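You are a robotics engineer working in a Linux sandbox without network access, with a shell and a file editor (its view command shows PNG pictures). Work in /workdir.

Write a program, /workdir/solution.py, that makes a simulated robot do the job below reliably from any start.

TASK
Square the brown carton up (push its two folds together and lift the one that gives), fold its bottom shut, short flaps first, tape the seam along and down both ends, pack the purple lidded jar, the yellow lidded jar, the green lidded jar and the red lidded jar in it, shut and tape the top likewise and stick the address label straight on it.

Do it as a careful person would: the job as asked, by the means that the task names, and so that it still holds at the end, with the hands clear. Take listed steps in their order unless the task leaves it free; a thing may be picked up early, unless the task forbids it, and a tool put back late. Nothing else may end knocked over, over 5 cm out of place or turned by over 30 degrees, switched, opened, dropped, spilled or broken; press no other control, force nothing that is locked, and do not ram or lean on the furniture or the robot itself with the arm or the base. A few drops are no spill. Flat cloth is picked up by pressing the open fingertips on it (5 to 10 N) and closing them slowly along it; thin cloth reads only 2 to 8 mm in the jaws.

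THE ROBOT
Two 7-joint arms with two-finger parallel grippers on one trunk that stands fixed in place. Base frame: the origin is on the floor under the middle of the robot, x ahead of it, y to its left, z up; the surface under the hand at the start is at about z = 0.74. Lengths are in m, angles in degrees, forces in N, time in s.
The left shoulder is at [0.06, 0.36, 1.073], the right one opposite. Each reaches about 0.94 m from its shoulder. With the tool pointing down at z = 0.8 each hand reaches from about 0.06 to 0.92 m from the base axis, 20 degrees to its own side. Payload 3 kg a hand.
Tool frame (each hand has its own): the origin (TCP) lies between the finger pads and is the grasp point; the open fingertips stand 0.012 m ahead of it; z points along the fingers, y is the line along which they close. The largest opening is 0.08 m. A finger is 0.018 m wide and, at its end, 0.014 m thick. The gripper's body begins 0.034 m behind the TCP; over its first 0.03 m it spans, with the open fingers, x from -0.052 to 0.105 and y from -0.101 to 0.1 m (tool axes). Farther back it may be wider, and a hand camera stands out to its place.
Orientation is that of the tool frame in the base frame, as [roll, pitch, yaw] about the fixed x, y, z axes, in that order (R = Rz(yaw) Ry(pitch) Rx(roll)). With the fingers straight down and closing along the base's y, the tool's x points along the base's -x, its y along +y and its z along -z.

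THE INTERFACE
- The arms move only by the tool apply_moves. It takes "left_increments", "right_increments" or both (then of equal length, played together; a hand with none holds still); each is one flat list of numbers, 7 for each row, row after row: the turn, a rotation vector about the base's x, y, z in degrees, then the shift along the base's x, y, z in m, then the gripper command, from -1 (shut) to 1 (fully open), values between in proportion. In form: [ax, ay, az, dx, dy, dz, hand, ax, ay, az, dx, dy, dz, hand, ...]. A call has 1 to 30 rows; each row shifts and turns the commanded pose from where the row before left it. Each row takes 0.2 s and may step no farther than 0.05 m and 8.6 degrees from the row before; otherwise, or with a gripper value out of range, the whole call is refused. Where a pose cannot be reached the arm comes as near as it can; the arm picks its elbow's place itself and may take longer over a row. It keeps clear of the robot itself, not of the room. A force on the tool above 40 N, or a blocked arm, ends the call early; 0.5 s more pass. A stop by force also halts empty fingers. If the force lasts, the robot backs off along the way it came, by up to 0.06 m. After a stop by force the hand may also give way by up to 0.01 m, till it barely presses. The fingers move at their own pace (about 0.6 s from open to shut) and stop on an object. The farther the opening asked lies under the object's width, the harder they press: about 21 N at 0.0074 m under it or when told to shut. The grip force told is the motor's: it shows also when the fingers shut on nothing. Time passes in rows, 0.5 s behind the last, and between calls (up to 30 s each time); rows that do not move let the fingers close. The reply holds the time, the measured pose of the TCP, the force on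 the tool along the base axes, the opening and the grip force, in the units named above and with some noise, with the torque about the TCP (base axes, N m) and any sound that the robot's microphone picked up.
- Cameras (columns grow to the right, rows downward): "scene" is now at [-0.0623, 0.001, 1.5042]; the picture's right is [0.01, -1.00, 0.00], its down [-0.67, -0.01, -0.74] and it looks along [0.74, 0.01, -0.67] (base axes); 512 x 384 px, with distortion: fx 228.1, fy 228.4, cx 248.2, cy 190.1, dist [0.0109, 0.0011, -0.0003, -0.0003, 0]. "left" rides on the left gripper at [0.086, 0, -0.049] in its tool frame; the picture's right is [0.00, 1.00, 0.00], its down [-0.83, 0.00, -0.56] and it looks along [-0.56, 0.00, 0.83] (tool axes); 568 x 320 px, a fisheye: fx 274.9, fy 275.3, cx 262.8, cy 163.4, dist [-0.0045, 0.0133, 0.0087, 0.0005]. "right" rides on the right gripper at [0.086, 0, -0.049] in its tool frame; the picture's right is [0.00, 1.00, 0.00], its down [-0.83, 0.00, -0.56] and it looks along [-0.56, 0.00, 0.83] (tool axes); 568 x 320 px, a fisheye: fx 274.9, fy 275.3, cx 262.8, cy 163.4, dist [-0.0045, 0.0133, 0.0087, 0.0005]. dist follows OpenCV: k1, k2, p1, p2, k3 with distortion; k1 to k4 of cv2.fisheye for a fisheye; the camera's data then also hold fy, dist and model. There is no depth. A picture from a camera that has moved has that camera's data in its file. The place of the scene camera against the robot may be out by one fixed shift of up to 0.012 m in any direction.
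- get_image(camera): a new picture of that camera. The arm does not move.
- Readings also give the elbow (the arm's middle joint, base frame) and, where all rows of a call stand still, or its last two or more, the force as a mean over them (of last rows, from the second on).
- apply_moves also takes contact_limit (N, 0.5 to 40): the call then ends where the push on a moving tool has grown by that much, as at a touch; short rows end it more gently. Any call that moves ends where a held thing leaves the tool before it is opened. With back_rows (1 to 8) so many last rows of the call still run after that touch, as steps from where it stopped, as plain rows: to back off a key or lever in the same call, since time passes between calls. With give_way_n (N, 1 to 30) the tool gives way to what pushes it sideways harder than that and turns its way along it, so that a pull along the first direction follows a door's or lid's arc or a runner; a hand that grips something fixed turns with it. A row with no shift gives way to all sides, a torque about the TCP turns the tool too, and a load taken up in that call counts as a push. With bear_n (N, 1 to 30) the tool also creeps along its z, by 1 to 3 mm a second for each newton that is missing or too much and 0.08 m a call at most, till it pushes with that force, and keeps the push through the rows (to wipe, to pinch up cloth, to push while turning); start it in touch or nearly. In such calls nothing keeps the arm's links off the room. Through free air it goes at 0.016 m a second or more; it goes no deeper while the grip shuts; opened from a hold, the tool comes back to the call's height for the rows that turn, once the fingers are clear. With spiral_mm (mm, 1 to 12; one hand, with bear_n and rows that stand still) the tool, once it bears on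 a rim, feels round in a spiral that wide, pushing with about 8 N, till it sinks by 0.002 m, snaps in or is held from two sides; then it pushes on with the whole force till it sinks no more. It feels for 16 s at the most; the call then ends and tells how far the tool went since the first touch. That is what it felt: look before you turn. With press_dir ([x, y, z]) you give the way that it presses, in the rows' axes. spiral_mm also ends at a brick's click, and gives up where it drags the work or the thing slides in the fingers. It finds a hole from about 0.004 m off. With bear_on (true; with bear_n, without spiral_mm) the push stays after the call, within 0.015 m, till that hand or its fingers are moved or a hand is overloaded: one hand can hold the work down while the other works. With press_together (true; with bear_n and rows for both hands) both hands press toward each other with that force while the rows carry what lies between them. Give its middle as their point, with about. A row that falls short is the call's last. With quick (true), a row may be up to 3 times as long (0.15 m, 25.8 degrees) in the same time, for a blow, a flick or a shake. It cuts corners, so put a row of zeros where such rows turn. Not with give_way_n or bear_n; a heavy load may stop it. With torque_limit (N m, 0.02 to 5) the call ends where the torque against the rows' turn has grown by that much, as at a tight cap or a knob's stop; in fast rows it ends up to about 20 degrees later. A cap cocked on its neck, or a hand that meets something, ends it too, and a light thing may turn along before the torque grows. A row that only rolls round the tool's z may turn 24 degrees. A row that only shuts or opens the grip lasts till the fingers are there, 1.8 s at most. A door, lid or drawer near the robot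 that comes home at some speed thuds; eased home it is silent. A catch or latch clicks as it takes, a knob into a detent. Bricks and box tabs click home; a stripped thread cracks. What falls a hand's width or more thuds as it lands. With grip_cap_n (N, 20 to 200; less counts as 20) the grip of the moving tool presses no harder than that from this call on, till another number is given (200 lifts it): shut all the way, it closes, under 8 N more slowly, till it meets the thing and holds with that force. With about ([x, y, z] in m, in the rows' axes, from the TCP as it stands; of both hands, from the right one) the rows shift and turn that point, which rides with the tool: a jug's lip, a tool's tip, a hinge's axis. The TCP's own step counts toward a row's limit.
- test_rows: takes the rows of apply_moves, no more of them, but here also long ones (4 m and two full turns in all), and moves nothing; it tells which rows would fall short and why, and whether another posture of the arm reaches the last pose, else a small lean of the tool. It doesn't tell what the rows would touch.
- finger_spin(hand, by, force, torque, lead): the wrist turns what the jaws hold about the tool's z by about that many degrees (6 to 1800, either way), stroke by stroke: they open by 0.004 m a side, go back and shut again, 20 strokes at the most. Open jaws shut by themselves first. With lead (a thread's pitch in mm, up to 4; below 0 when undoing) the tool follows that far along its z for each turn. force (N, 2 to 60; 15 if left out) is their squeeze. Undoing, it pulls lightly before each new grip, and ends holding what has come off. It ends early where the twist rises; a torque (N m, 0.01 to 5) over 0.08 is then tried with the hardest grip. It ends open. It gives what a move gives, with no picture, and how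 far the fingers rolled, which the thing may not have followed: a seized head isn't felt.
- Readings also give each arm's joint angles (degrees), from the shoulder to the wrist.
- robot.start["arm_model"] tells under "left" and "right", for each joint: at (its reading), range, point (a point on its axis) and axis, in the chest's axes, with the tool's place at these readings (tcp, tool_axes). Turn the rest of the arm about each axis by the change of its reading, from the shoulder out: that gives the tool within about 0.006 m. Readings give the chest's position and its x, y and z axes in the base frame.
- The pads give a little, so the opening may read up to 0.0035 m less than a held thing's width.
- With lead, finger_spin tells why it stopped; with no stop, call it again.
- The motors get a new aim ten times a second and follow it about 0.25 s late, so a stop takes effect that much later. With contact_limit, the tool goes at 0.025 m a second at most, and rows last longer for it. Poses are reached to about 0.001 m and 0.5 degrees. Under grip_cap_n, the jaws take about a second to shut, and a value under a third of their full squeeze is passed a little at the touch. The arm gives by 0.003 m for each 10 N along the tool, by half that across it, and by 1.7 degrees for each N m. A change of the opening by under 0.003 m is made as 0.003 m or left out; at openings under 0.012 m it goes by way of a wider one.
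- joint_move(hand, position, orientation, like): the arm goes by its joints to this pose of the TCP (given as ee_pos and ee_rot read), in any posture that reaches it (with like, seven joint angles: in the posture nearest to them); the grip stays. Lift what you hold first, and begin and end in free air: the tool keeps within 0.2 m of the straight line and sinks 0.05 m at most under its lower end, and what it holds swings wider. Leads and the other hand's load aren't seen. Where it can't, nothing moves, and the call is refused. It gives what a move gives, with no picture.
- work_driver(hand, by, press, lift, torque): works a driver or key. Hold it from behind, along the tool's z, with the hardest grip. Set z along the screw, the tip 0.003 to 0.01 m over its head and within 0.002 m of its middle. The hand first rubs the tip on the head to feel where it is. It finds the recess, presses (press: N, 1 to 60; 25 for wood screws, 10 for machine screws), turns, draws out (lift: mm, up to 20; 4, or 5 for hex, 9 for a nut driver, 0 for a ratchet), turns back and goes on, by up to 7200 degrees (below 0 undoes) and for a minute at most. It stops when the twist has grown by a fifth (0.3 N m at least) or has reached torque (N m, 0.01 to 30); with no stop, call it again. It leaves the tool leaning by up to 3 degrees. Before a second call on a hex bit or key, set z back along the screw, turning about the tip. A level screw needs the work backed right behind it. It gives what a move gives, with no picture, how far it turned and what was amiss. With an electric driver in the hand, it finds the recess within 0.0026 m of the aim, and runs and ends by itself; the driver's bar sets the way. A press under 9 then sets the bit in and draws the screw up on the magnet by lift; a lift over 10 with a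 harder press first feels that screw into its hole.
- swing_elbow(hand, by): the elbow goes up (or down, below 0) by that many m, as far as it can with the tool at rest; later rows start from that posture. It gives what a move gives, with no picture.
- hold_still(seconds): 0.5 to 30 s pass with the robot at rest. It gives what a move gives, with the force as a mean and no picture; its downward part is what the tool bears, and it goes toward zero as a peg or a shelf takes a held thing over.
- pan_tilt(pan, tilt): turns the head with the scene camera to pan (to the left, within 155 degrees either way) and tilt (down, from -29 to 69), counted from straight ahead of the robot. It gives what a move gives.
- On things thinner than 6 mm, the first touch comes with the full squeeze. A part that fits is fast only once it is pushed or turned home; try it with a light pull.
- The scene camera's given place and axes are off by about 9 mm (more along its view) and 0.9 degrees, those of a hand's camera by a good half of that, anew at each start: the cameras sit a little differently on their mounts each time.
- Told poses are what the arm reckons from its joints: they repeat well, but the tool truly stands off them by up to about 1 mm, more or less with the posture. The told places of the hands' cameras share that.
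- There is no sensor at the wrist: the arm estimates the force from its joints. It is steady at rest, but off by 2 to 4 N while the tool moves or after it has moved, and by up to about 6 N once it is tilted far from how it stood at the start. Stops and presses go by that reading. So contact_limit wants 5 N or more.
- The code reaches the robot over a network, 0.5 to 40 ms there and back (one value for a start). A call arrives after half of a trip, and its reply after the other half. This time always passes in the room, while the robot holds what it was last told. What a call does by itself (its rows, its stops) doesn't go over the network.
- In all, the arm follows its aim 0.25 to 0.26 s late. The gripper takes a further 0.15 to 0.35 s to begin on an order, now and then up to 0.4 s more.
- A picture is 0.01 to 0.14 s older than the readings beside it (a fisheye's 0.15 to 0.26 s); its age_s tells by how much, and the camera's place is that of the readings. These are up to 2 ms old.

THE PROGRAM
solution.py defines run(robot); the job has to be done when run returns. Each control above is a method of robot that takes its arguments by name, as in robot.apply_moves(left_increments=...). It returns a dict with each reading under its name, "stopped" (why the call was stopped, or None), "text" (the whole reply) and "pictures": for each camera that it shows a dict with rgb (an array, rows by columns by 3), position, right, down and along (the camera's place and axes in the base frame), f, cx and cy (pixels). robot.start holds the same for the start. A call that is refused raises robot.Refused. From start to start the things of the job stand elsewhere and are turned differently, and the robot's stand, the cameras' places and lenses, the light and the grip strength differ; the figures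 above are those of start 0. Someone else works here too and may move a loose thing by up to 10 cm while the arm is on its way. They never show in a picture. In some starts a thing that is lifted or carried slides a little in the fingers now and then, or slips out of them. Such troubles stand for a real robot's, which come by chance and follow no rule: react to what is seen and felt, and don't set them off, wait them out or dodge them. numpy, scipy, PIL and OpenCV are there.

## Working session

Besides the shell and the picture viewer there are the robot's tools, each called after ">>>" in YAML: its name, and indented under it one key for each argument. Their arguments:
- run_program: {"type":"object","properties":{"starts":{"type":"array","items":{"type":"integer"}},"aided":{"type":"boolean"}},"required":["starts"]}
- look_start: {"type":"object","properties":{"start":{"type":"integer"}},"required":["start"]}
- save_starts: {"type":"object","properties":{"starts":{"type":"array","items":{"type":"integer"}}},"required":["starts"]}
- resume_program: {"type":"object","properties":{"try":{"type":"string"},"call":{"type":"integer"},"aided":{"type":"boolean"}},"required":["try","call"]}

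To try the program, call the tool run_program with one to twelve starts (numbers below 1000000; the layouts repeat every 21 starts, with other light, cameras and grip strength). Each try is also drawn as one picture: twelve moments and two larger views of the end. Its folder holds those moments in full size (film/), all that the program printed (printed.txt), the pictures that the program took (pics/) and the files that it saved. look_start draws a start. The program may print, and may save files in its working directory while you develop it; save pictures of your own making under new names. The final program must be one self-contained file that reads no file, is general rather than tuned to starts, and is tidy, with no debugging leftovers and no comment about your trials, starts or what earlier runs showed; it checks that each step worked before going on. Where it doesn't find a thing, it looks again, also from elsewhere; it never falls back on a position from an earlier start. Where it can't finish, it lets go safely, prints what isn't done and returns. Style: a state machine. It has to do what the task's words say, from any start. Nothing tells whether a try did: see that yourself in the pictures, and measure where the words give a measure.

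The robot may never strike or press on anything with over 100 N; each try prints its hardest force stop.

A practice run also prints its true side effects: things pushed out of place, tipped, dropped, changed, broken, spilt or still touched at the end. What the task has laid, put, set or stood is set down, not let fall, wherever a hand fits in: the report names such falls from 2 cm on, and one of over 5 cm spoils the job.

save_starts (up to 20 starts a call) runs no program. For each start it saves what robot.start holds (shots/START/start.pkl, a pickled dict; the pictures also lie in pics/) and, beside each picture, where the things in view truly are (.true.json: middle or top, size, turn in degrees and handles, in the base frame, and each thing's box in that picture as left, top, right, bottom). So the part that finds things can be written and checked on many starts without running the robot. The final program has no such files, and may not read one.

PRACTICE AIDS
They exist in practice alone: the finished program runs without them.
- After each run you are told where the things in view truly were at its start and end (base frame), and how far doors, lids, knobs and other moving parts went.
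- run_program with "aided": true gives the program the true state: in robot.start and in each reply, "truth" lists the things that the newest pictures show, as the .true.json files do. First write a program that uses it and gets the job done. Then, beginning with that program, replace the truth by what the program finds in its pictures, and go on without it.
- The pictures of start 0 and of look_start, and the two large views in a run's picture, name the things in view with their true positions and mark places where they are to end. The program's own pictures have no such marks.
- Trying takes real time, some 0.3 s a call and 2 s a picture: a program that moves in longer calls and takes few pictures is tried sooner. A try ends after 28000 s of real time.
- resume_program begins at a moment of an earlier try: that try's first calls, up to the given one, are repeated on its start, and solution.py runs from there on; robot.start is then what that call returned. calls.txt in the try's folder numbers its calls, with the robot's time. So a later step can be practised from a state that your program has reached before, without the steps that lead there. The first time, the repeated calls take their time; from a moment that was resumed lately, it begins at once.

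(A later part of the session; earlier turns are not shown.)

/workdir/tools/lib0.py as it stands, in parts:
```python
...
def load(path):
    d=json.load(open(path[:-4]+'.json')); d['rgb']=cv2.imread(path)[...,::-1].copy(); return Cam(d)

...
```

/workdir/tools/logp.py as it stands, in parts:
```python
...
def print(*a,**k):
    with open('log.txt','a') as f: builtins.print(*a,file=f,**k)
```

```bash
cd /workdir; cat src/b_see.py
```

```text
# ---------------------------------------------------------------- pictures


HUES = {"purple": (295, 25), "yellow": (54, 8), "green": (125, 30), "red": (4, 10)}     # middle and spread


class View:
    """A hand camera's picture; `mount` is the shift and the turn by which the camera sits off its told place."""

    def __init__(self, picture, mount):
        self.rgb = np.ascontiguousarray(picture["rgb"])
        self.lens = np.array([[picture["f"], 0, picture["cx"]], [0, picture["fy"], picture["cy"]], [0, 0, 1]])
        self.bend = vec(*picture["dist"])
        axes = np.column_stack([picture[axis] for axis in ("right", "down", "along")])
        self.told = vec(*picture["position"]), Rotation.from_matrix(axes).as_matrix()
        self.remount(mount)

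    def remount(self, mount):
        position, axes = self.told
        self.eye = position + axes @ mount[:3]
        self.axes = axes @ Rotation.from_rotvec(mount[3:]).as_matrix()

    def px(self, points):
        seen = (points - self.eye) @ self.axes
        aside = np.hypot(seen[..., 0], seen[..., 1]) + 1e-9
        angle = np.arctan2(aside, seen[..., 2])
        scale = angle * np.polyval([*self.bend[::-1], 1], np.minimum(angle, 1.4) ** 2) / aside
        return seen[..., :2] * scale[..., None] * np.diag(self.lens)[:2] + self.lens[:2, 2]

    def on(self, pixels, z):
        """Where the rays through these pixels meet the level z."""
        plain = cv2.fisheye.undistortPoints(np.reshape(pixels, (-1, 1, 2)).astype(float), self.lens, self.bend)
        rays = np.column_stack([plain[:, 0], np.ones(len(plain))]) @ self.axes.T
        return self.eye + rays * (z - self.eye[2]) / rays[:, 2:]

    def sample(self, image, points, outside=0.0):
        return pick(image, self.px(points), outside)

    def shows(self, points):
        pixels = self.px(points)
        return ((pixels > 4) & (pixels < vec(*self.rgb.shape[1::-1]) - 5)).all(axis=-1)

    def ridges(self):
        """The picture's edges, thinned, as their clearness times the cosine and sine of twice their normal's angle."""
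        lab = blurred(cv2.cvtColor(self.rgb.astype(np.float32) / 255, cv2.COLOR_RGB2Lab), 0.8)
        across, down = (cv2.Scharr(lab, -1, *order) / 32 for order in ((1, 0), (0, 1)))
        double = blurred(np.dstack([(across ** 2 - down ** 2).sum(axis=2), 2 * (across * down).sum(axis=2)]), 0.7)
        power, angle = cv2.cartToPolar(double[..., 0], double[..., 1])
        normal = np.dstack([np.cos(angle / 2), np.sin(angle / 2)])
        pixels = np.dstack(np.meshgrid(*map(np.arange, power.shape[::-1])))
        crest = (power >= pick(power, pixels + normal)) & (power > pick(power, pixels - normal))
        return double * (crest / (power + max(1.5, 4 * np.median(power))))[..., None]

    @functools.lru_cache(8)
    def edges(self, width):
        spread = blurred(self.ridges, width) * (width * math.sqrt(2 * math.pi))
        return spread / np.maximum(1, np.linalg.norm(spread, axis=2, keepdims=True))

    @functools.lru_cache(8)
    def tint(self, colour):
        """How much each pixel is of this colour, from 0 to 1."""
        smooth = blurred(self.rgb.astype(np.float32) / 255, 1.0)
        hue, saturation, brightness = cv2.split(cv2.cvtColor(smooth, cv2.COLOR_RGB2HSV))
        if colour == "white":
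            return np.clip(3 - saturation / 0.1, 0, 1) * (brightness > 0.5)
        middle, spread = HUES[colour]
        return np.exp(-0.5 * (((hue - middle + 180) % 360 - 180) / spread) ** 2) * np.clip(saturation / 0.12 - 1, 0, 1)

    def project(self, dashes):
        """The middles of short pieces of edge in the picture, and their normals."""
        ends = self.px(dashes)
        along = ends[..., 1, :] - ends[..., 0, :]
        along /= np.linalg.norm(along, axis=-1, keepdims=True) + 1e-9
        return ends.mean(axis=-2), along[..., ::-1] * (-1, 1)

    def support(self, pixels, normals, width):
        """How clearly the picture has edges with these normals at these pixels, from -1 to 1."""
        found, x, y = pick(self.edges(width), pixels), normals[..., 0], normals[..., 1]
        return found[..., 0] * (x * x - y * y) + found[..., 1] * 2 * x * y


def pick(image, pixels, outside=0.0):
    table = np.reshape(pixels, (-1, pixels.shape[-2], 2)).astype(np.float32)
    values = cv2.remap(image, table, None, cv2.INTER_LINEAR, borderValue=(outside,) * 4)
    return values.reshape(pixels.shape[:-1] + image.shape[2:])


def blurred(image, width):
    return cv2.GaussianBlur(image, (0, 0), width)


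def grid(corner, far_corner, pitch, z):
    x, y = (np.arange(a, b, pitch) for a, b in zip(corner, far_corner))
    return np.stack(np.broadcast_arrays(x[:, None], y[None, :], z), axis=-1)


def grain_matches(views, spots, reach):
    """Pairs of pixels that show the same spot of the table's grain, with how sharply each pair is fixed."""
    half, plans, matches = 14, [], []
    for view in views:
        grey = np.log(view.rgb.astype(np.float32).sum(axis=2) + 10)
        plan = view.sample(grey, spots, np.nan)
        plan[np.linalg.norm(spots - view.eye, axis=2) > 0.55] = np.nan
        plans.append(blurred(plan, 0.8) - cv2.blur(np.nan_to_num(plan), (11, 11)))
    wide, pitch = half + reach, spots[1, 0, 0] - spots[0, 0, 0]
    for a, b in itertools.combinations(range(len(views)), 2):
        for i, j in itertools.product(*(range(wide, size - wide, half) for size in spots.shape[:2])):
            patch = plans[a][i - half:i + half, j - half:j + half]
            around = plans[b][i - wide:i + wide, j - wide:j + wide]
            if np.isnan(patch).any() or np.isnan(around).any():
                continue
            likeness = cv2.matchTemplate(around, patch, cv2.TM_CCOEFF_NORMED)
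            m, n = np.unravel_index(likeness[1:-1, 1:-1].argmax(), (2 * reach - 1,) * 2)
            peak = likeness[m:m + 3, n:n + 3].astype(float)
            slope = vec(peak[2, 1] - peak[0, 1], peak[1, 2] - peak[1, 0]) / 2
            mixed = (peak[2, 0] + peak[0, 2] - peak[0, 0] - peak[2, 2]) / 4
            curve = np.array([[2 * peak[1, 1] - peak[0, 1] - peak[2, 1], mixed],
                              [mixed, 2 * peak[1, 1] - peak[1, 0] - peak[1, 2]]])
            sharpness, ways = np.linalg.eigh(curve)
            if peak[1, 1] < 0.6 or peak[1, 1] < peak.max() or sharpness[0] <= 0:
                continue
            shift = vec(m, n) + 1 - reach + np.linalg.solve(curve + 0.005 * np.eye(2), slope)
            weight = (ways * np.sqrt(np.maximum(sharpness - 0.02, 0))).T
            matches.append((a, b, views[a].px(spots[i, j]), views[b].px(spots[i, j] + pitch * vec(*shift, 0)), weight))
    return [np.array(column) for column in zip(*matches)]


def find_mount(views, spots):
    """The camera's mount that makes its pictures of the table agree."""
    mount = np.zeros(6)
    for reach, tolerances in ((12, (0.002, 0.0008, 0.0003)), (4, (0.0002,))):
        first, second, here, there, weights = grain_matches(views, spots, reach)

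        def misfit(trial):
            apart = np.zeros((len(weights), 3))
            for k, view in enumerate(views):
                view.remount(trial)
                for which, pixels, sign in ((first == k, here, 1), (second == k, there, -1)):
                    if which.any():
                        apart[which] += sign * view.on(pixels[which], TABLE)
            return np.einsum("nij,nj->ni", weights, apart[:, :2]).ravel()

        for tolerance in tolerances:
            mount = least_squares(misfit, mount, loss="cauchy", f_scale=tolerance, x_scale=[1, 1, 1, 3, 3, 3]).x
        errors = np.abs(misfit(mount)).reshape(-1, 2).max(axis=1)
    return mount, errors


# ---------------------------------------------------------------- shapes


def dashed(corners, pitch=0.01):
    """Short pieces of edge along a line through the corners."""
    pieces = []
    for a, b in zip(corners, corners[1:]):
        count = max(1, round(float(np.linalg.norm(b - a)) / pitch + 0.01))
        shares = (np.arange(count)[:, None] + vec(0.4, 0.6)) / count
        pieces.append(a + shares[..., None] * (b - a))
    return np.concatenate(pieces)


def ring(middle, radius, count):
    angles = (np.arange(count)[:, None] + vec(0.4, 0.6)) * 2 * math.pi / count
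    return middle + radius * np.stack([np.cos(angles), np.sin(angles), 0 * angles], axis=-1)


def oblong(half_x, half_y, z, pitch=0.01):
    return dashed([vec(i * half_x, j * half_y, z) for i, j in ((1, 1), (-1, 1), (-1, -1), (1, -1), (1, 1))], pitch)


class Shape:
    """A thing's edges; they depend on its x, y and yaw and on further values, each known to within its `leeway`."""
    leeway = (0.02, 0.02, 10)

    def __init__(self, outline=None, colour=None, spots=None):
        self.outline, self.colour, self.spots = outline, colour, spots

    def dashes(self, values):
        return self.outline @ rot(Z, values[2]).T + level(values, 0)

    def unhidden(self, values, view):
        return np.ones(len(self.outline), bool)

    def visible(self, values, view):
        return view.shows(self.dashes(values)[:, 0]) & self.unhidden(values, view)

    def coloured(self, values, views, shifts=np.zeros((1, 3))):
        """How well the thing's colour shows where it should, from 0 to 1."""
        if self.colour is None:
            return np.ones(len(shifts))
        spots = self.spots @ rot(Z, values[2]).T + level(values, 0) + shifts[:, None]
        return np.max([view.sample(view.tint(self.colour), spots).mean(axis=1) for view in views], axis=0)

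    def score(self, values, views):
        dashes = self.dashes(values)
        found = np.concatenate([view.support(*view.project(dashes), 1.2)[self.visible(values, view)] for view in views])
        least = 0.8 * max(self.unhidden(values, view).sum() for view in views)
        return found.sum() / max(len(found), least) * min(1.0, 1.5 * self.coloured(values, views)[0])

    def search(self, values, views, reach, swing, pitch=0.004, turn=2.0, width=4.0):
        """The best of a lattice of places and headings around `values`."""
        steps = np.arange(-round(reach / pitch), round(reach / pitch) + 1) * pitch
        shifts = vec(*[(x, y, 0) for x in steps for y in steps])
        masks = [np.flatnonzero(self.unhidden(values, view)) for view in views]
        thin = 1 + sum(map(len, masks)) // 250
        best, best_values = -np.inf, None
        for more in np.arange(-round(swing / turn), round(swing / turn) + 1) * turn:
            trial = np.array(values, float)
            trial[2] += more
            dashes = self.dashes(trial)
            total = sum(view.support(*view.project(dashes[mask[::thin]] + shifts[:, None, None]), width).sum(axis=1)
                        for view, mask in zip(views, masks)) * self.coloured(trial, views, shifts)
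            if total.max() > best:
                trial[:2] += shifts[total.argmax(), :2]
                best, best_values = total.max(), trial
        return best_values

    def sweep(self, values, views, index, choices, trust=1.0):
        """The best of these choices for one value, judged by the edges that it moves; `trust` favours small changes."""
        step = np.eye(len(values))[index]
        moved = np.abs(self.dashes(values + step) - self.dashes(values)).max(axis=(1, 2)) > 5e-4

        def merit(trial):
            dashes = self.dashes(trial)[moved]
            found = np.concatenate([view.support(*view.project(dashes), 2.5)[self.visible(trial, view)[moved]]
                                    for view in views])
            weight = trust if abs(trial[index] - values[index]) < 15 else 1.0
            return max(0.1, (found - 0.15).sum()) * weight * self.coloured(trial, views)[0] ** 2

        return max((values + step * (choice - values[index]) for choice in choices), key=merit)

    def settle(self, values, views, windows=(4, 3, 2.2, 1.6, 1.2, 1.0, 1.0)):
        """Draws the shape onto the nearest edges in the pictures."""
        start, leeway = np.array(values, float), vec(*self.leeway)
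        values, offsets = start.copy(), np.arange(-10, 10.1, 0.5)
        for window in windows:
            masks = [self.visible(values, view) for view in views]
            nudged = np.array([self.dashes(values + 0.01 * step) for step in [0 * leeway, *np.diag(leeway)]])
            slopes, profiles = [], []
            for view, mask in zip(views, masks):
                if mask.any():
                    pixels, normals = view.project(nudged[:, mask])
                    slopes.append(((pixels[1:] - pixels[0]) * normals[0]).sum(axis=2).T / 0.01)
                    across = pixels[0, :, None] + offsets[:, None] * normals[0, :, None]
                    profiles.append(np.maximum(0, view.support(across, normals[0, :, None], 0.8)) ** 2)
            if not slopes:
                break
            slopes, profiles, change = np.concatenate(slopes), np.concatenate(profiles), 0 * leeway
            for _ in range(4):
                near = profiles * np.exp(-0.5 * ((offsets - (slopes @ change)[:, None]) / window) ** 2)
                mass = near.sum(axis=1) + 1e-9
                weighed = slopes.T * mass / (mass + 1)
                change = np.linalg.solve(weighed @ slopes + 30 * np.eye(len(leeway)),
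                                         weighed @ (near @ offsets / mass) + 30 * (start - values) / leeway)
            values += change * leeway
        return values


class Cardboard(Shape):
    """The carton's twelve plates."""
    LENGTH, WIDTH = 0.19, 0.14

    def tube(self, corner, upper, lower):
        """Middles, axes and half sizes of the plates; x runs along the long walls and z along the tube."""
        side, plates = heading(corner), []
        walls = ((side * self.WIDTH / 2, Y), (-side * self.WIDTH / 2, -Y),
                 (-X * self.LENGTH / 2, heading(corner + 90)), (X * self.LENGTH / 2, heading(corner - 90)))
        for k, (middle, outward) in enumerate(walls):
            middle, along = middle + outward * CARD / 2, vec(-outward[1], outward[0], 0)
            length, inset = (self.LENGTH, 0.0) if k < 2 else (self.WIDTH, CARD)
            plates.append((middle, (along, Z, outward), (length / 2, WALL / 2, CARD / 2)))
            for end, angle in ((Z, upper[k]), (-Z, lower)):
                way, normal = cosd(angle) * end - sind(angle) * outward, cosd(angle) * outward + sind(angle) * end
                plates.append((middle + (WALL / 2 - inset) * end + FLAP / 2 * way, (along, way, normal),
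                               (length / 2 - CARD, FLAP / 2, CARD / 2)))
        return [np.array(part) for part in zip(*plates)]

    def locate(self, start, views, least):
        """Looks near `start` first, and farther off unless the carton is plainly there."""
        found = []
        for lattice in ((0.024, 8), (0.15, 39, 0.006, 3.0, 6.0)):
            values = self.unfold(self.settle(self.search(start, views, *lattice), views), views)
            found.append((self.score(values, views), values))
            note("card", values, found[-1][0])
            if found[-1][0] > least and np.linalg.norm((values - start)[:2]) < 0.02 and abs(values[2] - start[2]) < 7:
                break
        score, values = max(found, key=lambda pair: pair[0])
        return values if score > least else None

    def dashes(self, values):
        middles, axes, halves = self.plates(values)
        if self.outline is None:
            self.outline = [np.concatenate([oblong(x, y, z, 0.014), oblong(x, y, -z, 0.014)]) for x, y, z in halves]
        return np.concatenate([own @ turn + middle for own, turn, middle in zip(self.outline, axes, middles)])

    def unhidden(self, values, view):
        points = self.dashes(values).mean(axis=1)
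        middles, axes, halves = self.plates(values)
        eye = np.einsum("pij,pj->pi", axes, view.eye - middles)[:, None]
        rays = np.einsum("pij,nj->pni", axes, points - view.eye) + 1e-12
        faces = (np.array([halves, -halves])[:, :, None] * vec(0.99, 0.99, 0.9) - eye) / rays
        enters, leaves = faces.min(axis=0).max(axis=2), faces.max(axis=0).min(axis=2)
        return ~((enters < leaves) & (enters < 0.998)).any(axis=0)


class FlatShape(Cardboard):
    """Values: x, y, yaw and the angle by which the carton has opened."""
    leeway = (0.02, 0.02, 10, 10)

    def unfold(self, values, views):
        return self.settle(self.sweep(values, views, 3, range(1, 120, 2)), views)

    def plates(self, values):
        middles, axes, halves = self.tube(values[3], (0, 0, 0, 0), 0)
        turn = np.array([-Y, Z, -X]) @ rot(Z, values[2]).T
        return (middles + heading(values[3]) * self.WIDTH / 2) @ turn + level(values, TABLE + CARD), axes @ turn, halves


class StandingShape(Cardboard):
    """Values: x, y, yaw, skew and the angles of the upper flaps."""
    leeway = (0.02, 0.02, 10, 5, 30, 30, 30, 30)

    def __init__(self, upright):
        super().__init__()
        self.upright = upright

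    def unfold(self, values, views):
        """The long flaps' angles, and the short ones' unless the long ones hold them down."""
        for index in range(4, 8):
            if index >= 6 and min(values[4:6]) > FOLDED:
                values[index] = 88
            else:
                values = self.sweep(values, views, index, range(-100, 71, 2), 1.6)
        return self.settle(values, views)

    def plates(self, values):
        middles, axes, halves = self.tube(90 + values[3], values[4:], 90 if self.upright else 0)
        turn = rot(Z, values[2]).T
        height = TABLE + WALL / 2 + (CARD / 2 if self.upright else FLAP)
        return middles @ turn + level(values, height), axes @ turn, halves


class TapedShape(StandingShape):
    """The flaps are shut, and the tape hides the seam."""
    leeway = (0.02, 0.02, 10, 5, 0.01, 0.01, 0.01, 0.01)

    def unfold(self, values, views):
        return values

    def unhidden(self, values, view):
        aside = (self.dashes(values).mean(axis=1) - level(values, 0)) @ heading(values[2] + 90)
        return super().unhidden(values, view) & (np.abs(aside) > 0.01)


def lid_shape(colour, top):
    return Shape(ring(top * Z, LID_RADIUS, 24), colour, ring(top * Z, 0.6 * LID_RADIUS, 8)[:, 0])


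def label_shape(z):
    return Shape(oblong(LABEL_LENGTH / 2, LABEL_WIDTH / 2, z), "white", oblong(0.048, 0.03, z, 0.03)[:, 0])


def redness(points, views):
    seen = [view.sample(view.tint("red"), points, np.nan) for view in views]
    return np.nansum(seen, axis=0) / np.maximum(np.isfinite(seen).sum(axis=0), min(2, len(views)))


class GunShape(Shape):
    """Values: the x, y and yaw of the handle's middle, its height, and the gun's pitch and roll."""

    def __init__(self, fallen):
        rims = [ring(level(middle, z), radius, count) for z in (0.025, -0.026) for middle, radius, count in
                ((GUN_ROLL, ROLL_RADIUS, 32), (GUN_ROLL, 0.037, 24), (GUN_ROLLER, 0.0115, 10))]
        handle = [oblong(*HANDLE[:2] / 2 - 0.001, z, 0.007) for z in (0.015, -0.015)]
        super().__init__(np.concatenate([*rims, *handle, dashed(GUN_PLATE)]), "red", np.linspace(-X, X, 6) * 0.05)
        self.leeway = (0.02, 0.02, 10, 0.02, 10, 20) if fallen else (0.02, 0.02, 10, 1e-5, 0.01, 0.01)
        self.rests = list(itertools.product(range(-24, 57, 8), range(0, 360, 90))) if fallen else [(0, 0)]

    @staticmethod
    def gun(values):
        return Gun(level(values, values[3]), values[2], *values[4:])

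    def dashes(self, values):
        gun = self.gun(values)
        return self.outline @ gun.turn.T + gun.handle

    def coloured(self, values, views, shifts=np.zeros((1, 3))):
        gun = self.gun(values)
        return redness(self.spots @ gun.turn.T + gun.handle + shifts[:, None], views).mean(axis=1)

    def unhidden(self, values, view):
        gun, inward = self.gun(values), np.cross(np.diff(GUN_PLATE, axis=0), Z)
        sight = self.outline.mean(axis=1)[:, None] + np.outer(np.arange(0.004, 0.12, 0.003), unit(view.eye - gun.handle) @ gun.turn)
        in_roll = (np.linalg.norm((sight - GUN_ROLL)[..., :2], axis=2) < ROLL_RADIUS - 0.001) & (np.abs(sight[..., 2]) < 0.025)
        in_handle = (np.abs(sight) < HANDLE / 2 - 0.0015).all(axis=2)
        in_plate = (sight @ inward.T > (GUN_PLATE[1:] * inward).sum(axis=1)).all(axis=2) & (np.abs(sight[..., 2] + 0.028) < 0.0016)
        return ~(in_roll | in_handle | in_plate).any(axis=1)

    def trials(self, views):
        """Every way for the gun to rest on the table that has red where its handle is, and its support by edges."""
        for pitch, roll in self.rests:
            z = TABLE + 0.001 - self.dashes(vec(0, 0, 0, 0, pitch, roll))[..., 2].min()
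            spots = grid((0.42, -0.72), (1.05, 0.15), 0.008, z)
            places = spots[redness(spots, views) > 0.5] * (1, 1, 0)
            for yaw in range(0, 360, 8) if len(places) else ():
                values = vec(0, 0, yaw, z, pitch, roll)
                colour = self.coloured(values, views, places)
                reddest = np.argsort(-colour)[:12]
                if colour.max() > 0.55:
                    dashes = self.dashes(values) + places[reddest, None, None]
                    values[:2] = places[reddest[0], :2]
                    merit = colour[reddest] * sum(
                        view.support(*view.project(dashes[:, self.unhidden(values, view)][:, ::2]), 4.0).sum(axis=1)
                        for view in views)
                    values[:2] = places[reddest[merit.argmax()], :2]
                    yield merit.max(), values

    def locate(self, starts, views, least):
        settled = [self.settle(self.settle(values, views, (6, 5, 4, 3)), views) for values in starts]
        score, values = max(((self.score(values, views), values) for values in settled),
                            key=lambda pair: pair[0], default=(0, None))
        note("gun", values, score)
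        return self.gun(values) if score > least else None


class Eyes:
    """Finds the things in the hand cameras' pictures; each finder returns None where it sees none."""

    def __init__(self, arms):
        self.arms = arms
        self.mount = {h: np.zeros(6) for h in HANDS}
        self.latest = []

    def shoot(self, *hands):
        self.arms.wait(0.5)
        self.latest = [View(self.arms.call("get_image", camera=h)["pictures"][h], self.mount[h]) for h in hands]
        return self.latest

    def calibrate(self, hand, views):
        """Learns from views of the table how the camera truly sits."""
        middle = np.mean([view.eye[1] for view in views])
        self.mount[hand], errors = find_mount(views, grid((0.55, middle - 0.3), (0.95, middle + 0.3), 0.0015, TABLE))
        return np.sum(errors < 0.0003) > 200

    @staticmethod
    def table_edge(views):
        spots = grid((0.45, -0.5), (0.7, 0.5), 0.001, TABLE)[:, ::10]
        steps = 0
        for view in views:
            lab = view.sample(cv2.cvtColor(view.rgb.astype(np.float32) / 255, cv2.COLOR_RGB2Lab), spots, np.nan)
            steps += np.nansum(np.minimum(np.linalg.norm(lab[4:] - lab[:-4], axis=2), 20), axis=1)
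        return float(spots[2 + np.argmax(steps), 0, 0])

    @staticmethod
    def flat(views, guess):
        shape, start = FlatShape(), vec(*guess.middle[:2], guess.yaw, guess.angle)
        values = shape.locate(start, views, 0.3)
        return None if values is None else Flat(values, values[2], values[3])

    @staticmethod
    def carton(views, guess):
        shape = (TapedShape if guess.shut else StandingShape)(guess.upright)
        values = shape.locate(vec(*guess.lid[:2], guess.yaw, guess.skew, *(guess.flaps[flap] for flap in FLAPS)), views, 0.3)
        if values is None:
            return None
        return Carton(values, values[2], guess.upright, values[3], dict(zip(FLAPS, values[4:])), guess.shut)

    @staticmethod
    def taped(views, carton, strip, facing):
        """The share of a line on the carton that lies under tape, which is redder than the card beside it."""
        line, leads = np.linspace(*strip, 16), []
        for view in views:
            if (view.eye - line[0]) @ facing > 0.03:
                redness = np.log((view.rgb[..., 0] + 5.0) / (view.rgb[..., 2] + 5.0)).astype(np.float32)
                rows = view.sample(blurred(redness, 1.5), line + vec(-0.05, -0.008, 0.008, 0.05)[:, None, None] * carton.v)
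                leads.append(rows[1:3].min(axis=0) - rows[[0, 3]].mean(axis=0))
        note("tape", 0, np.max(leads, axis=0))
        return np.mean(np.max(leads, axis=0) > 0.2)

    @staticmethod
    def jar(views, colour, guess, reach, floors=(BOARD_TOP, TABLE)):
        """The middle of a standing jar's lid."""
        found = []
        for top in np.add(floors, JAR_HEIGHT):
            shape = lid_shape(colour, top)
            values = shape.settle(shape.search(level(guess, 0), views, reach, 0), views)
            found.append((shape.score(values, views), top, values))
        score, top, values = max(found, key=lambda item: item[:2])
        note("jar", values, [f[0] for f in found], shape.coloured(values, views))
        return level(values, top) if score > 0.35 else None

    def in_carton(self, views, colour, carton):
        """Whether the jar stands in the carton; one camera at least can see it there."""
        lids = (self.jar([view], colour, carton.lid, 0.08, (TABLE + 2 * CARD,)) for view in views)
        return any(lid is not None and carton.contains(lid) for lid in lids)

    @staticmethod
    def gun(views, fallen=False):
        """One view shows a gun that lies on its plate; it takes several to tell how else it may have fallen."""
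        shape = GunShape(fallen)
        likeliest = sorted(shape.trials(views), key=lambda trial: -trial[0])[:8]
        return shape.locate([values for _, values in likeliest], views, 0.3 if fallen else 0.45)

    @staticmethod
    def gun_again(views, gun):
        return GunShape(False).locate([vec(*gun.handle[:2], gun.yaw, gun.handle[2], 0, 0)], views, 0.35)

    @staticmethod
    def handle_seated(view):
        """A gun that sits right in the fingers has its handle close before the lens."""
        covered = (view.rgb.max(axis=2) < 50) | (view.tint("red") > 0.5)
        note("seat", 0, [covered.mean(), np.mean(view.rgb.max(axis=2) < 50)])
        return covered.mean() > 0.35

    @staticmethod
    def label(views, guess, yaw, reach, swing):
        shape = label_shape(guess[2])
        values = shape.settle(shape.search(vec(*guess[:2], yaw), views, reach, swing, turn=4.0), views)
        note("label", values, shape.score(values, views), shape.coloured(values, views))
        return (level(values, guess[2]), values[2]) if shape.score(values, views) > 0.45 else None


def note(*a):
    pass
```

```bash
cd /workdir; ls runs/074_start8/film runs/074_start8/pics | head -30; ls runs/074_start8/pics | wc -l; sed -n '/^400 t683/,+14p' runs/074_start8/log.txt | cut -c1-200; cat tools/views.py | head -30
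```

```text
runs/074_start8/film:
00_0s.png
01_42s.png
02_95s.png
03_139s.png
04_203s.png
05_280s.png
06_417s.png
07_575s.png
08_684s.png
09_803s.png
10_990s.png
11_1121s.png

runs/074_start8/pics:
000_left.json
000_left.png
000_right.json
000_right.png
000_scene.json
000_scene.png
003_left.json
003_left.png
004_right.json
004_right.png
008_left.json
008_left.png
009_right.json
009_right.png
012_left.json
182
400 t683 carry_jar:1595 |L [702,206,836] F[1.7,-0.4,1.2] g12.5 STOP stopped in row 8 (left hand): the held thing left the tool; the commanded pose is now the measured one
SETBACK take_jar stopped in row 8 (left hand): the held thing left the tool; the commanded pose is now the measured one
   TRUTH carton[711,19,742]y-85t0 purple[647,296,772]y-161t0 yellow[671,210,766]y-88t91 green[846,314,782]y-83t0 red[850,224,782]y-100t0 label[836,-275,815]y-99t0
== recover (after call 403)
404 t685 recover:903 |L [702,207,836] F[1.3,-0.1,0.3] g0.0 |R [550,-330,1000] F[-2.6,-1.7,0.1] g80.2
405 t687 withdraw:926 |L [702,207,836] F[1.3,-0.3,0.3] g12.2 |R [550,-330,1000] F[-2.5,-1.7,0.2] g80.2
406 t690 withdraw:932 |L [702,207,1050] F[1.7,-1.5,-1.1] g12.2
407 t691 withdraw:932 |R [549,-330,1050] F[-1.8,0.2,1.0] g80.2
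408 t693 withdraw:934 |L [520,300,1050] F[-0.8,-1.0,-0.4] g12.2
409 t694 withdraw:934 |R [520,-300,1050] F[-0.3,-0.7,1.7] g80.2
== take_stock (after call 409)
== take_jar (after call 409)
410 t695 take_jar:1563 |R [550,-330,1000] F[-2.1,0.3,1.8] g80.2
411 t696 find:989 |L [680,240,980] F[-0.8,1.5,0.7] g80.2
   JAR purple [647,293,804] score [[0.68,0.82]] ERR [0.2,-3.2,0.0]
#!/usr/bin/env python3
"""views.py run cols scale n1 n2 ... : montage of kept views (call numbers), hand views turned so that up is up"""
import sys,glob,pickle,cv2,numpy as np
r_,_,st_=sys.argv[1].partition('s'); d=glob.glob(f'/workdir/runs/{int(r_):03d}_'+(f'start{st_}' if st_ else '*'))[0]; cols=int(sys.argv[2]); sc=float(sys.argv[3]); ims=[]
for n in sys.argv[4:]:
    n,*crop=n.split(':')
    r=pickle.load(open(f'{d}/view_{int(n):04d}.pkl','rb')); im=cv2.imdecode(np.frombuffer(r['pic']['rgb'],np.uint8),1)[...,::-1].copy()
    if r['pic']['down'][2]>0: im=im[::-1,::-1].copy()
    if crop:
        x,y,w,h=map(int,crop[0].split(',')); im=im[y:y+h,x:x+w]
    im=cv2.resize(im,None,fx=sc,fy=sc,interpolation=cv2.INTER_CUBIC if sc>1 else cv2.INTER_AREA)
    cv2.putText(im,f"{n} {r['cam']}",(3,12),0,0.45,(0,255,255),1); ims.append(im)
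H=max(i.shape[0] for i in ims);W=max(i.shape[1] for i in ims)
ims=[cv2.copyMakeBorder(i,0,H-i.shape[0],0,W-i.shape[1],0) for i in ims]
while len(ims)%cols: ims.append(ims[0]*0)
cv2.imwrite('/workdir/tmp/a.png',np.vstack([np.hstack(ims[i:i+cols]) for i in range(0,len(ims),cols)]))
```

View /workdir/runs/074_start8/film.png

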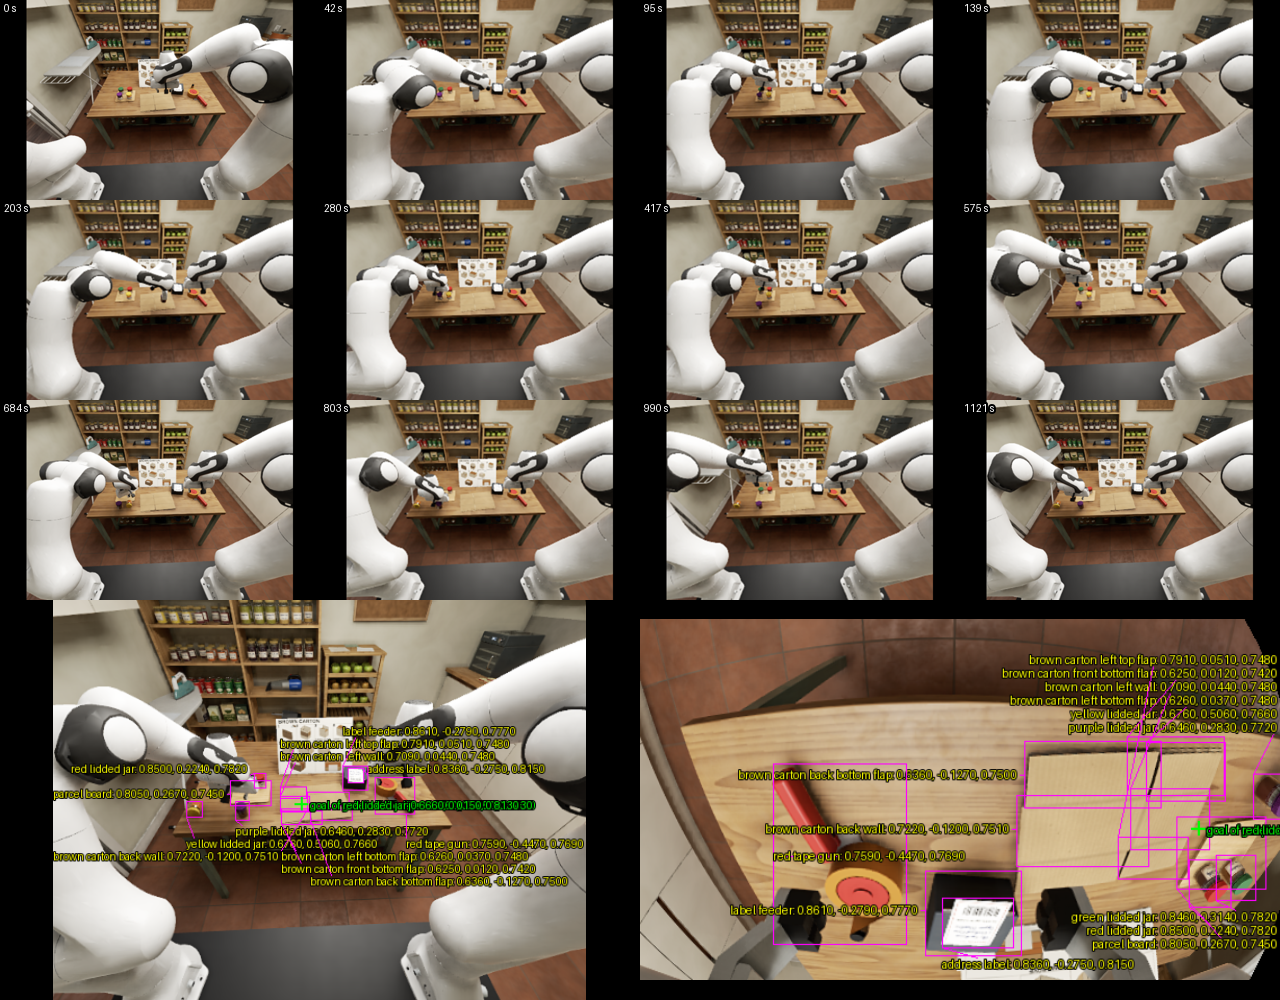

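```bash
cd /workdir; python3 - <<'E'
import glob,pickle
for run,t0 in (('074_start8',400),('074_start42',467)):
    last=None
    for f in sorted(glob.glob(f'runs/{run}/snap_*.pkl')):
        S=pickle.load(open(f,'rb'))
        if S['n']<t0: continue
        t=S['things']['yellow lidded jar']
        cur=(t['centre'],t['yaw'],t['tilt'])
        if cur!=last: print(run,S['n'],cur,t.get('size'))
        last=cur
E
grep -E "^(40[0-9]|41[0-9]|42[0-9]|44[0-9]|46[0-9]) " runs/074_start8/log.txt | cut -c1-60 | awk 'NR%4==0'; ls runs/074_start8/pics | tail -8
```

```text
074_start8 403 ([0.671, 0.21, 0.766], -88.0, 91) [0.052, 0.052, 0.064]
074_start8 428 ([0.676, 0.506, 0.766], -87.0, 91) [0.052, 0.052, 0.064]
074_start42 470 ([0.658, 0.201, 0.766], -89.0, 91) [0.052, 0.052, 0.064]
074_start42 495 ([0.649, 0.47, 0.766], -82.0, 91) [0.052, 0.052, 0.064]
406 t690 withdraw:932 |L [702,207,1050] F[1.7,-1.5,-1.1] g12
410 t695 take_jar:1563 |R [550,-330,1000] F[-2.1,0.3,1.8] g8
418 t703 take_jar:1576 |L [646,294,804] F[-0.3,-2.0,0.7] g68
422 t710 carry_jar:1595 |L [641,196,892] F[0.5,1.4,-0.8] g49
426 t725 set_down:966 |L [647,295,803] F[1.6,0.6,-1.0] g49.8
440 t743 carry_jar:1595 |L [641,196,827] F[0.7,1.6,-2.3] g49
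444 t757 set_down:966 |L [648,294,803] F[0.0,0.4,-0.5] g49.8
448 t762 find:989 |L [680,240,979] F[-1.5,1.8,-0.9] g79.8
463 t792 set_down:968 |L [647,295,801] F[0.5,-0.8,2.4] g59.7
469 t798 take_jar:1568 |L [646,293,863] F[-0.4,-0.6,1.1] g67
673_left.json
673_left.png
676_left.json
676_left.png
692_left.json
692_left.png
695_left.json
695_left.png
```

```bash
cd /workdir; ls runs/074_start8/pics | grep png | tr '\n' ' ' | cut -c1-1500; cat tools/mont.py | head -20; cat runs/074_start8/pics/695_left.json | tr -d ' \n' | cut -c1-700
```

```text
000_left.png 000_right.png 000_scene.png 003_left.png 004_right.png 008_left.png 009_right.png 012_left.png 013_right.png 017_left.png 018_right.png 021_left.png 022_right.png 028_left.png 032_left.png 051_left.png 054_left.png 074_left.png 078_left.png 097_left.png 100_left.png 118_left.png 122_left.png 139_left.png 143_left.png 160_left.png 163_left.png 181_left.png 184_left.png 201_left.png 204_left.png 221_left.png 224_left.png 231_left.png 232_right.png 233_scene.png 243_left.png 246_left.png 264_left.png 267_left.png 270_left.png 286_left.png 290_left.png 306_left.png 309_left.png 325_left.png 328_left.png 344_left.png 347_left.png 363_left.png 367_left.png 383_left.png 386_left.png 402_left.png 405_left.png 421_left.png 424_left.png 440_left.png 443_left.png 449_left.png 450_right.png 451_scene.png 461_left.png 464_left.png 481_left.png 484_left.png 500_left.png 503_left.png 518_left.png 521_left.png 537_left.png 540_left.png 556_left.png 559_left.png 575_left.png 578_left.png 593_left.png 596_left.png 612_left.png 615_left.png 631_left.png 634_left.png 643_left.png 644_right.png 645_scene.png 655_left.png 658_left.png 673_left.png 676_left.png 692_left.png 695_left.png 
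import sys,cv2,numpy as np
# mont.py out cols scale files... (suffix :r rotates 180)
out,cols,sc=sys.argv[1],int(sys.argv[2]),float(sys.argv[3])
ims=[]
for f in sys.argv[4:]:
    r=f.endswith(':r'); f=f[:-2] if r else f
    im=cv2.imread(f)
    if r: im=im[::-1,::-1].copy()
    im=cv2.resize(im,None,fx=sc,fy=sc,interpolation=cv2.INTER_CUBIC if sc>1 else cv2.INTER_AREA)
    cv2.putText(im,f.split('/')[-1][:-4],(3,12),0,0.45,(0,255,255),1)
    ims.append(im)
H=max(i.shape[0] for i in ims);W=max(i.shape[1] for i in ims)
ims=[cv2.copyMakeBorder(i,0,H-i.shape[0],0,W-i.shape[1],0) for i in ims]
while len(ims)%cols: ims.append(ims[0]*0)
cv2.imwrite(out,np.vstack([np.hstack(ims[i:i+cols]) for i in range(0,len(ims),cols)]))
{"position":[0.5608,0.2924,0.911],"right":[0.1344,0.991,0.0001],"down":[0.8207,-0.1114,0.5603],"along":[0.5553,-0.0752,-0.8283],"f":274.9,"cx":262.8,"cy":163.4,"fy":275.3,"dist":[-0.0045,0.0133,0.0087,0.0005],"model":"fisheye","age_s":0.253}
```

```bash
cd /workdir; P=runs/074_start8/pics; python3 tools/mont.py tmp/a.png 2 1.3 $P/449_left.png:r $P/461_left.png:r $P/481_left.png:r $P/692_left.png:r
```

```text
(no output)
```

View /workdir/tmp/a.png

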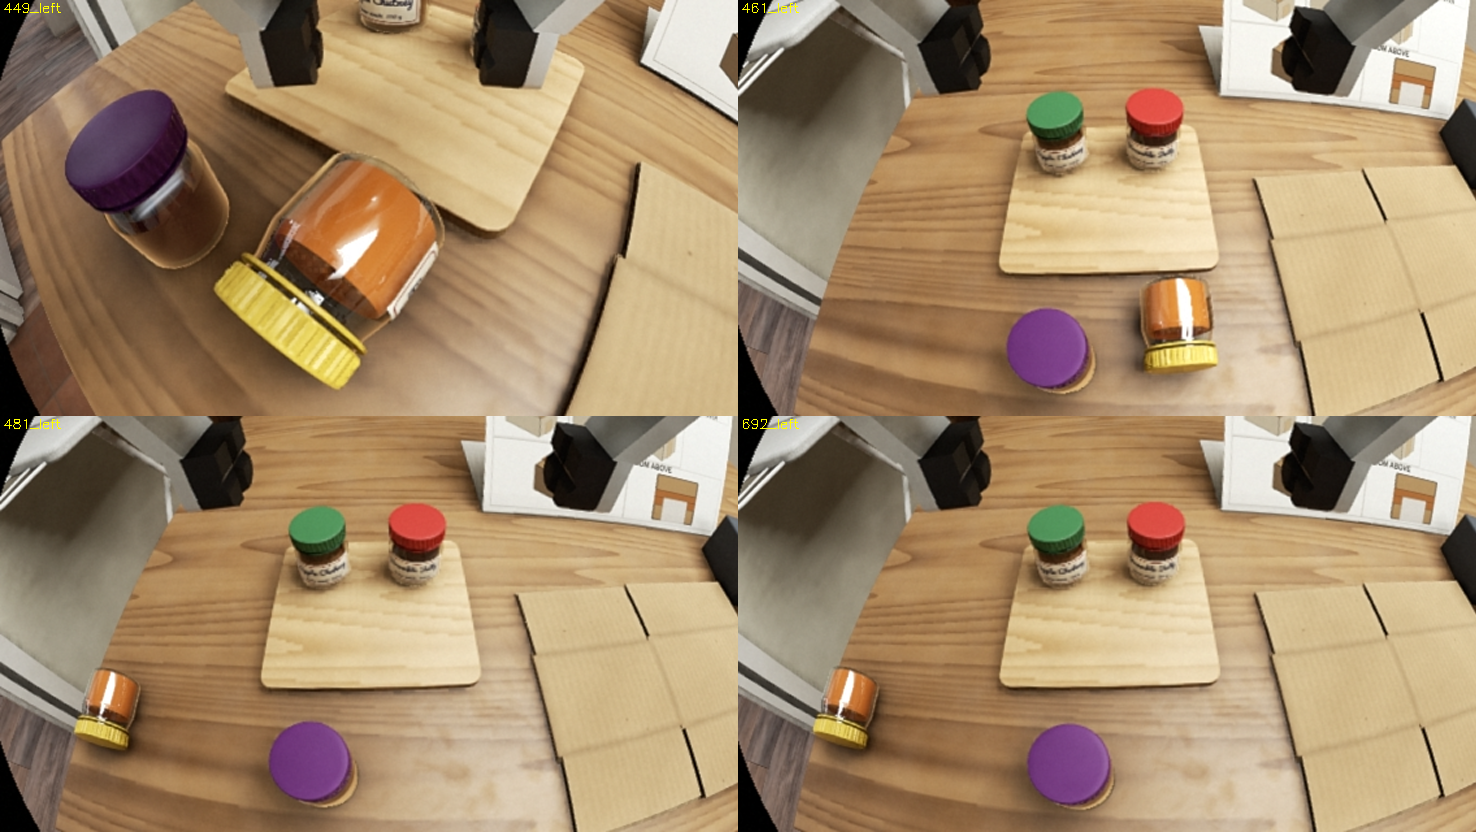

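```bash
cd /workdir; cat tools/ed.py; sed -n 1,40p tools/aik.py | cut -c1-170; cat tmp/k12.py | head -40; cat tools/build.py
```

```text
class F:
    def __init__(s,name): s.p='/workdir/src/'+name; s.s=open(s.p).read()
    def rep(s,a,b,n=1):
        assert s.s.count(a)==n,(a,s.s.count(a)); s.s=s.s.replace(a,b); return s
    def span(s,a,b,new):
        i=s.s.index(a); j=s.s.index(b,i); s.s=s.s[:i]+new+s.s[j:]; return s
    def save(s): open(s.p,'w').write(s.s)
"""analytic IK (q7 as parameter) and path feasibility"""
import sys; sys.path.insert(0,'/workdir/tools')
import numpy as np
from lib0 import V,rot,frame,unit,cosd,sind,X,Y,Z,DOWN
LO=np.array([-164,-99,-164,6,-164,-33,-209.]);HI=np.array([164,99,164,174,164,179,119.])
def Rz(a):
    c,s=np.cos(a),np.sin(a); o=np.zeros_like(a); return np.stack([np.stack([c,-s,o],-1),np.stack([s,c,o],-1),np.stack([o,o,o+1],-1)],-2)
def Ry(a):
    c,s=np.cos(a),np.sin(a); o=np.zeros_like(a); return np.stack([np.stack([c,o,s],-1),np.stack([o,o+1,o],-1),np.stack([-s,o,c],-1)],-2)
T=lambda R:np.swapaxes(R,-1,-2)
mv=lambda R,v:np.einsum('...ij,...j->...i',R,v)
def aik(h,p,R,dq=1.0):
    sg=1 if h=='right' else -1
    S=V(0.06,-0.36*sg,1.073)
    q7=np.radians(np.arange(-209,119.01,dq))
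    R6=R@Rz(-sg*q7)
    W=p-R[:,2]*0.2071+0.088*R6[:,:,0]
    d=S-W; L=np.linalg.norm(d,axis=1)
    a,b=np.hypot(.316,.0825),np.hypot(.384,.0825); al,be=np.arctan2(.0825,.316),np.arctan2(.0825,.384)
    c=(L*L-a*a-b*b)/(2*a*b); ok=np.abs(c)<=1
    out=[]
    for s4 in (1,):
        q4=s4*np.arccos(np.clip(c,-1,1))+al+be
        # shoulder as seen from the wrist in link 4's frame
        e=V(.0825,0,-.384)+mv(Ry(-q4),V(-.0825,0,-.316))
        d6=mv(T(R6),d)
        r=np.hypot(d6[:,0],d6[:,2]); k=e[:,2]/r; ok2=ok&(np.abs(k)<=1)
        for s6 in (1,-1):
            q6=np.arctan2(-d6[:,0],d6[:,2])+s6*np.arccos(np.clip(k,-1,1))
            q6=(q6+np.radians(107))%(2*np.pi)-np.radians(107)
            d5=mv(Ry(q6),d6)
            z5=np.arctan2(e[:,1],e[:,0])-np.arctan2(d5[:,1],d5[:,0]); z5=(z5+np.pi)%(2*np.pi)-np.pi
            R3=R6@Ry(-q6)@Rz(-z5)@Ry(-q4)
            for s2 in (1,-1):
                q2=s2*np.arccos(np.clip(R3[:,2,2],-1,1))
                z1=np.arctan2(s2*R3[:,1,2],s2*R3[:,0,2]); z3=np.arctan2(s2*R3[:,2,1],-s2*R3[:,2,0])
                q=np.degrees(np.stack([sg*z1,q2,sg*z3,q4,sg*z5,q6,q7],1))
                el=S+mv(R3,V(.0825,0,.316))
                out.append(np.hstack([q,el])[ok2])
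    q=np.vstack(out); m=np.minimum(q[:,:7]-LO,HI-q[:,:7]); m[:,3]=np.minimum(m[:,3],q[:,3]-28)
exec(open('/workdir/tmp/k11.py').read().split("if __name__")[0])
from aik import aik
for yaw in (-150,-125,-90,0,90,180,210,235):
    q,m=aik('right',vec(.7,-.45,.9),rot(Z,yaw)@DOWN); k=(np.abs(q[:,2])<10)&(q[:,9]>1.1)&(np.abs(q[:,0])<40)
    print(yaw,np.round(q[k][:1,:7]))
J.carton=carton=Carton(vec(.655,-.078,0),-3,False)
for hx,hy,yaw in ((.65,-.47,10),(.67,-.44,-8),(.66,-.49,20)):
    J.gun_home=home=Gun(vec(hx,hy,.769),yaw); hold,tool=J.on_handle(home); path=J.tipping(hold,yaw)[::-1]; tr=J.trail(); here=level(carton.at(.01,-.16,0),1.15)
    p=[J.roller_at(-AT_WALL-.04,.07,-25)]+[J.nose_down(carton.at(u,v,0),.203) for u,v in ((-.03,-.04),(.01,-.16))]
    a=p+[J.nose_down(here,.03)]+path
    print('return',round(path_margin('right',dense(a),jump=25),1))
    a=p+[(between(here,tr[0],s),t) for s,(_,t) in zip(np.linspace(0,1,9),path)]+[(x,tool) for x in tr]
    print('trail',round(path_margin('right',dense(a),jump=25),1),np.round(tr[0],2))
    start,*pa=tr; R=rot(Z,yaw+180)@rot(Y,20)@DOWN
    a=[(x,tool) for x in pa[::-1]]+J.turning(between(start,pa[0],.8),start[2],yaw,yaw+180)+[(level(between(start,pa[0],.8),start[2]),rot(Z,yaw+180)@rot(Y,-10)@DOWN)]+[(x,R) for x in tr]
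    print('flip',round(path_margin('right',dense(a),jump=25),1))
#!/usr/bin/env python3
"""build.py [final] [from=RUN:STATE[:k]] [until=STATE] [begin=STATE] [eyes=TruthEyes] [v=1] [strict=0] [keep=0] [x=extra.py]"""
import sys,glob,base64,os
os.chdir('/workdir')
o=dict(a.split('=',1) if '=' in a else (a,'1') for a in sys.argv[1:])
src=''.join(open(f).read() for f in sorted(glob.glob('src/[a-z]_*.py')))
if 'final' not in o:
    snap=''
    if 'from' in o:
        r,st,*k=o['from'].split(':'); r,_,st_=r.partition('s'); d=glob.glob(f'runs/{int(r):03d}_'+(f'start{st_}' if st_ else '*'))[0]
        fs=sorted(glob.glob(f'{d}/**/snap_*_{st}.pkl',recursive=True)); f=fs[int(k[0]) if k else 0]
        snap=base64.b64encode(open(f,'rb').read()).decode(); print('resume',os.path.basename(d),'call',int(os.path.basename(f).split('_')[1]))
    src+=open('src/dev.py').read()
    for x in o.get('x','').split(','):
        if x: src+='\n'+open(x).read()
    src+=f"\nSNAP={snap!r}\nUNTIL={o.get('until')!r}\nBEGIN={o.get('begin')!r}\nEYES={o.get('eyes','LogEyes')!r}\nVERBOSE={int(o.get('v',0))}\nSTRICT={int(o.get('strict',1))}\nKEEP={int(o.get('keep',1))}\n"
open('solution.py','w').write(src)
compile(src,'solution.py','exec')
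```

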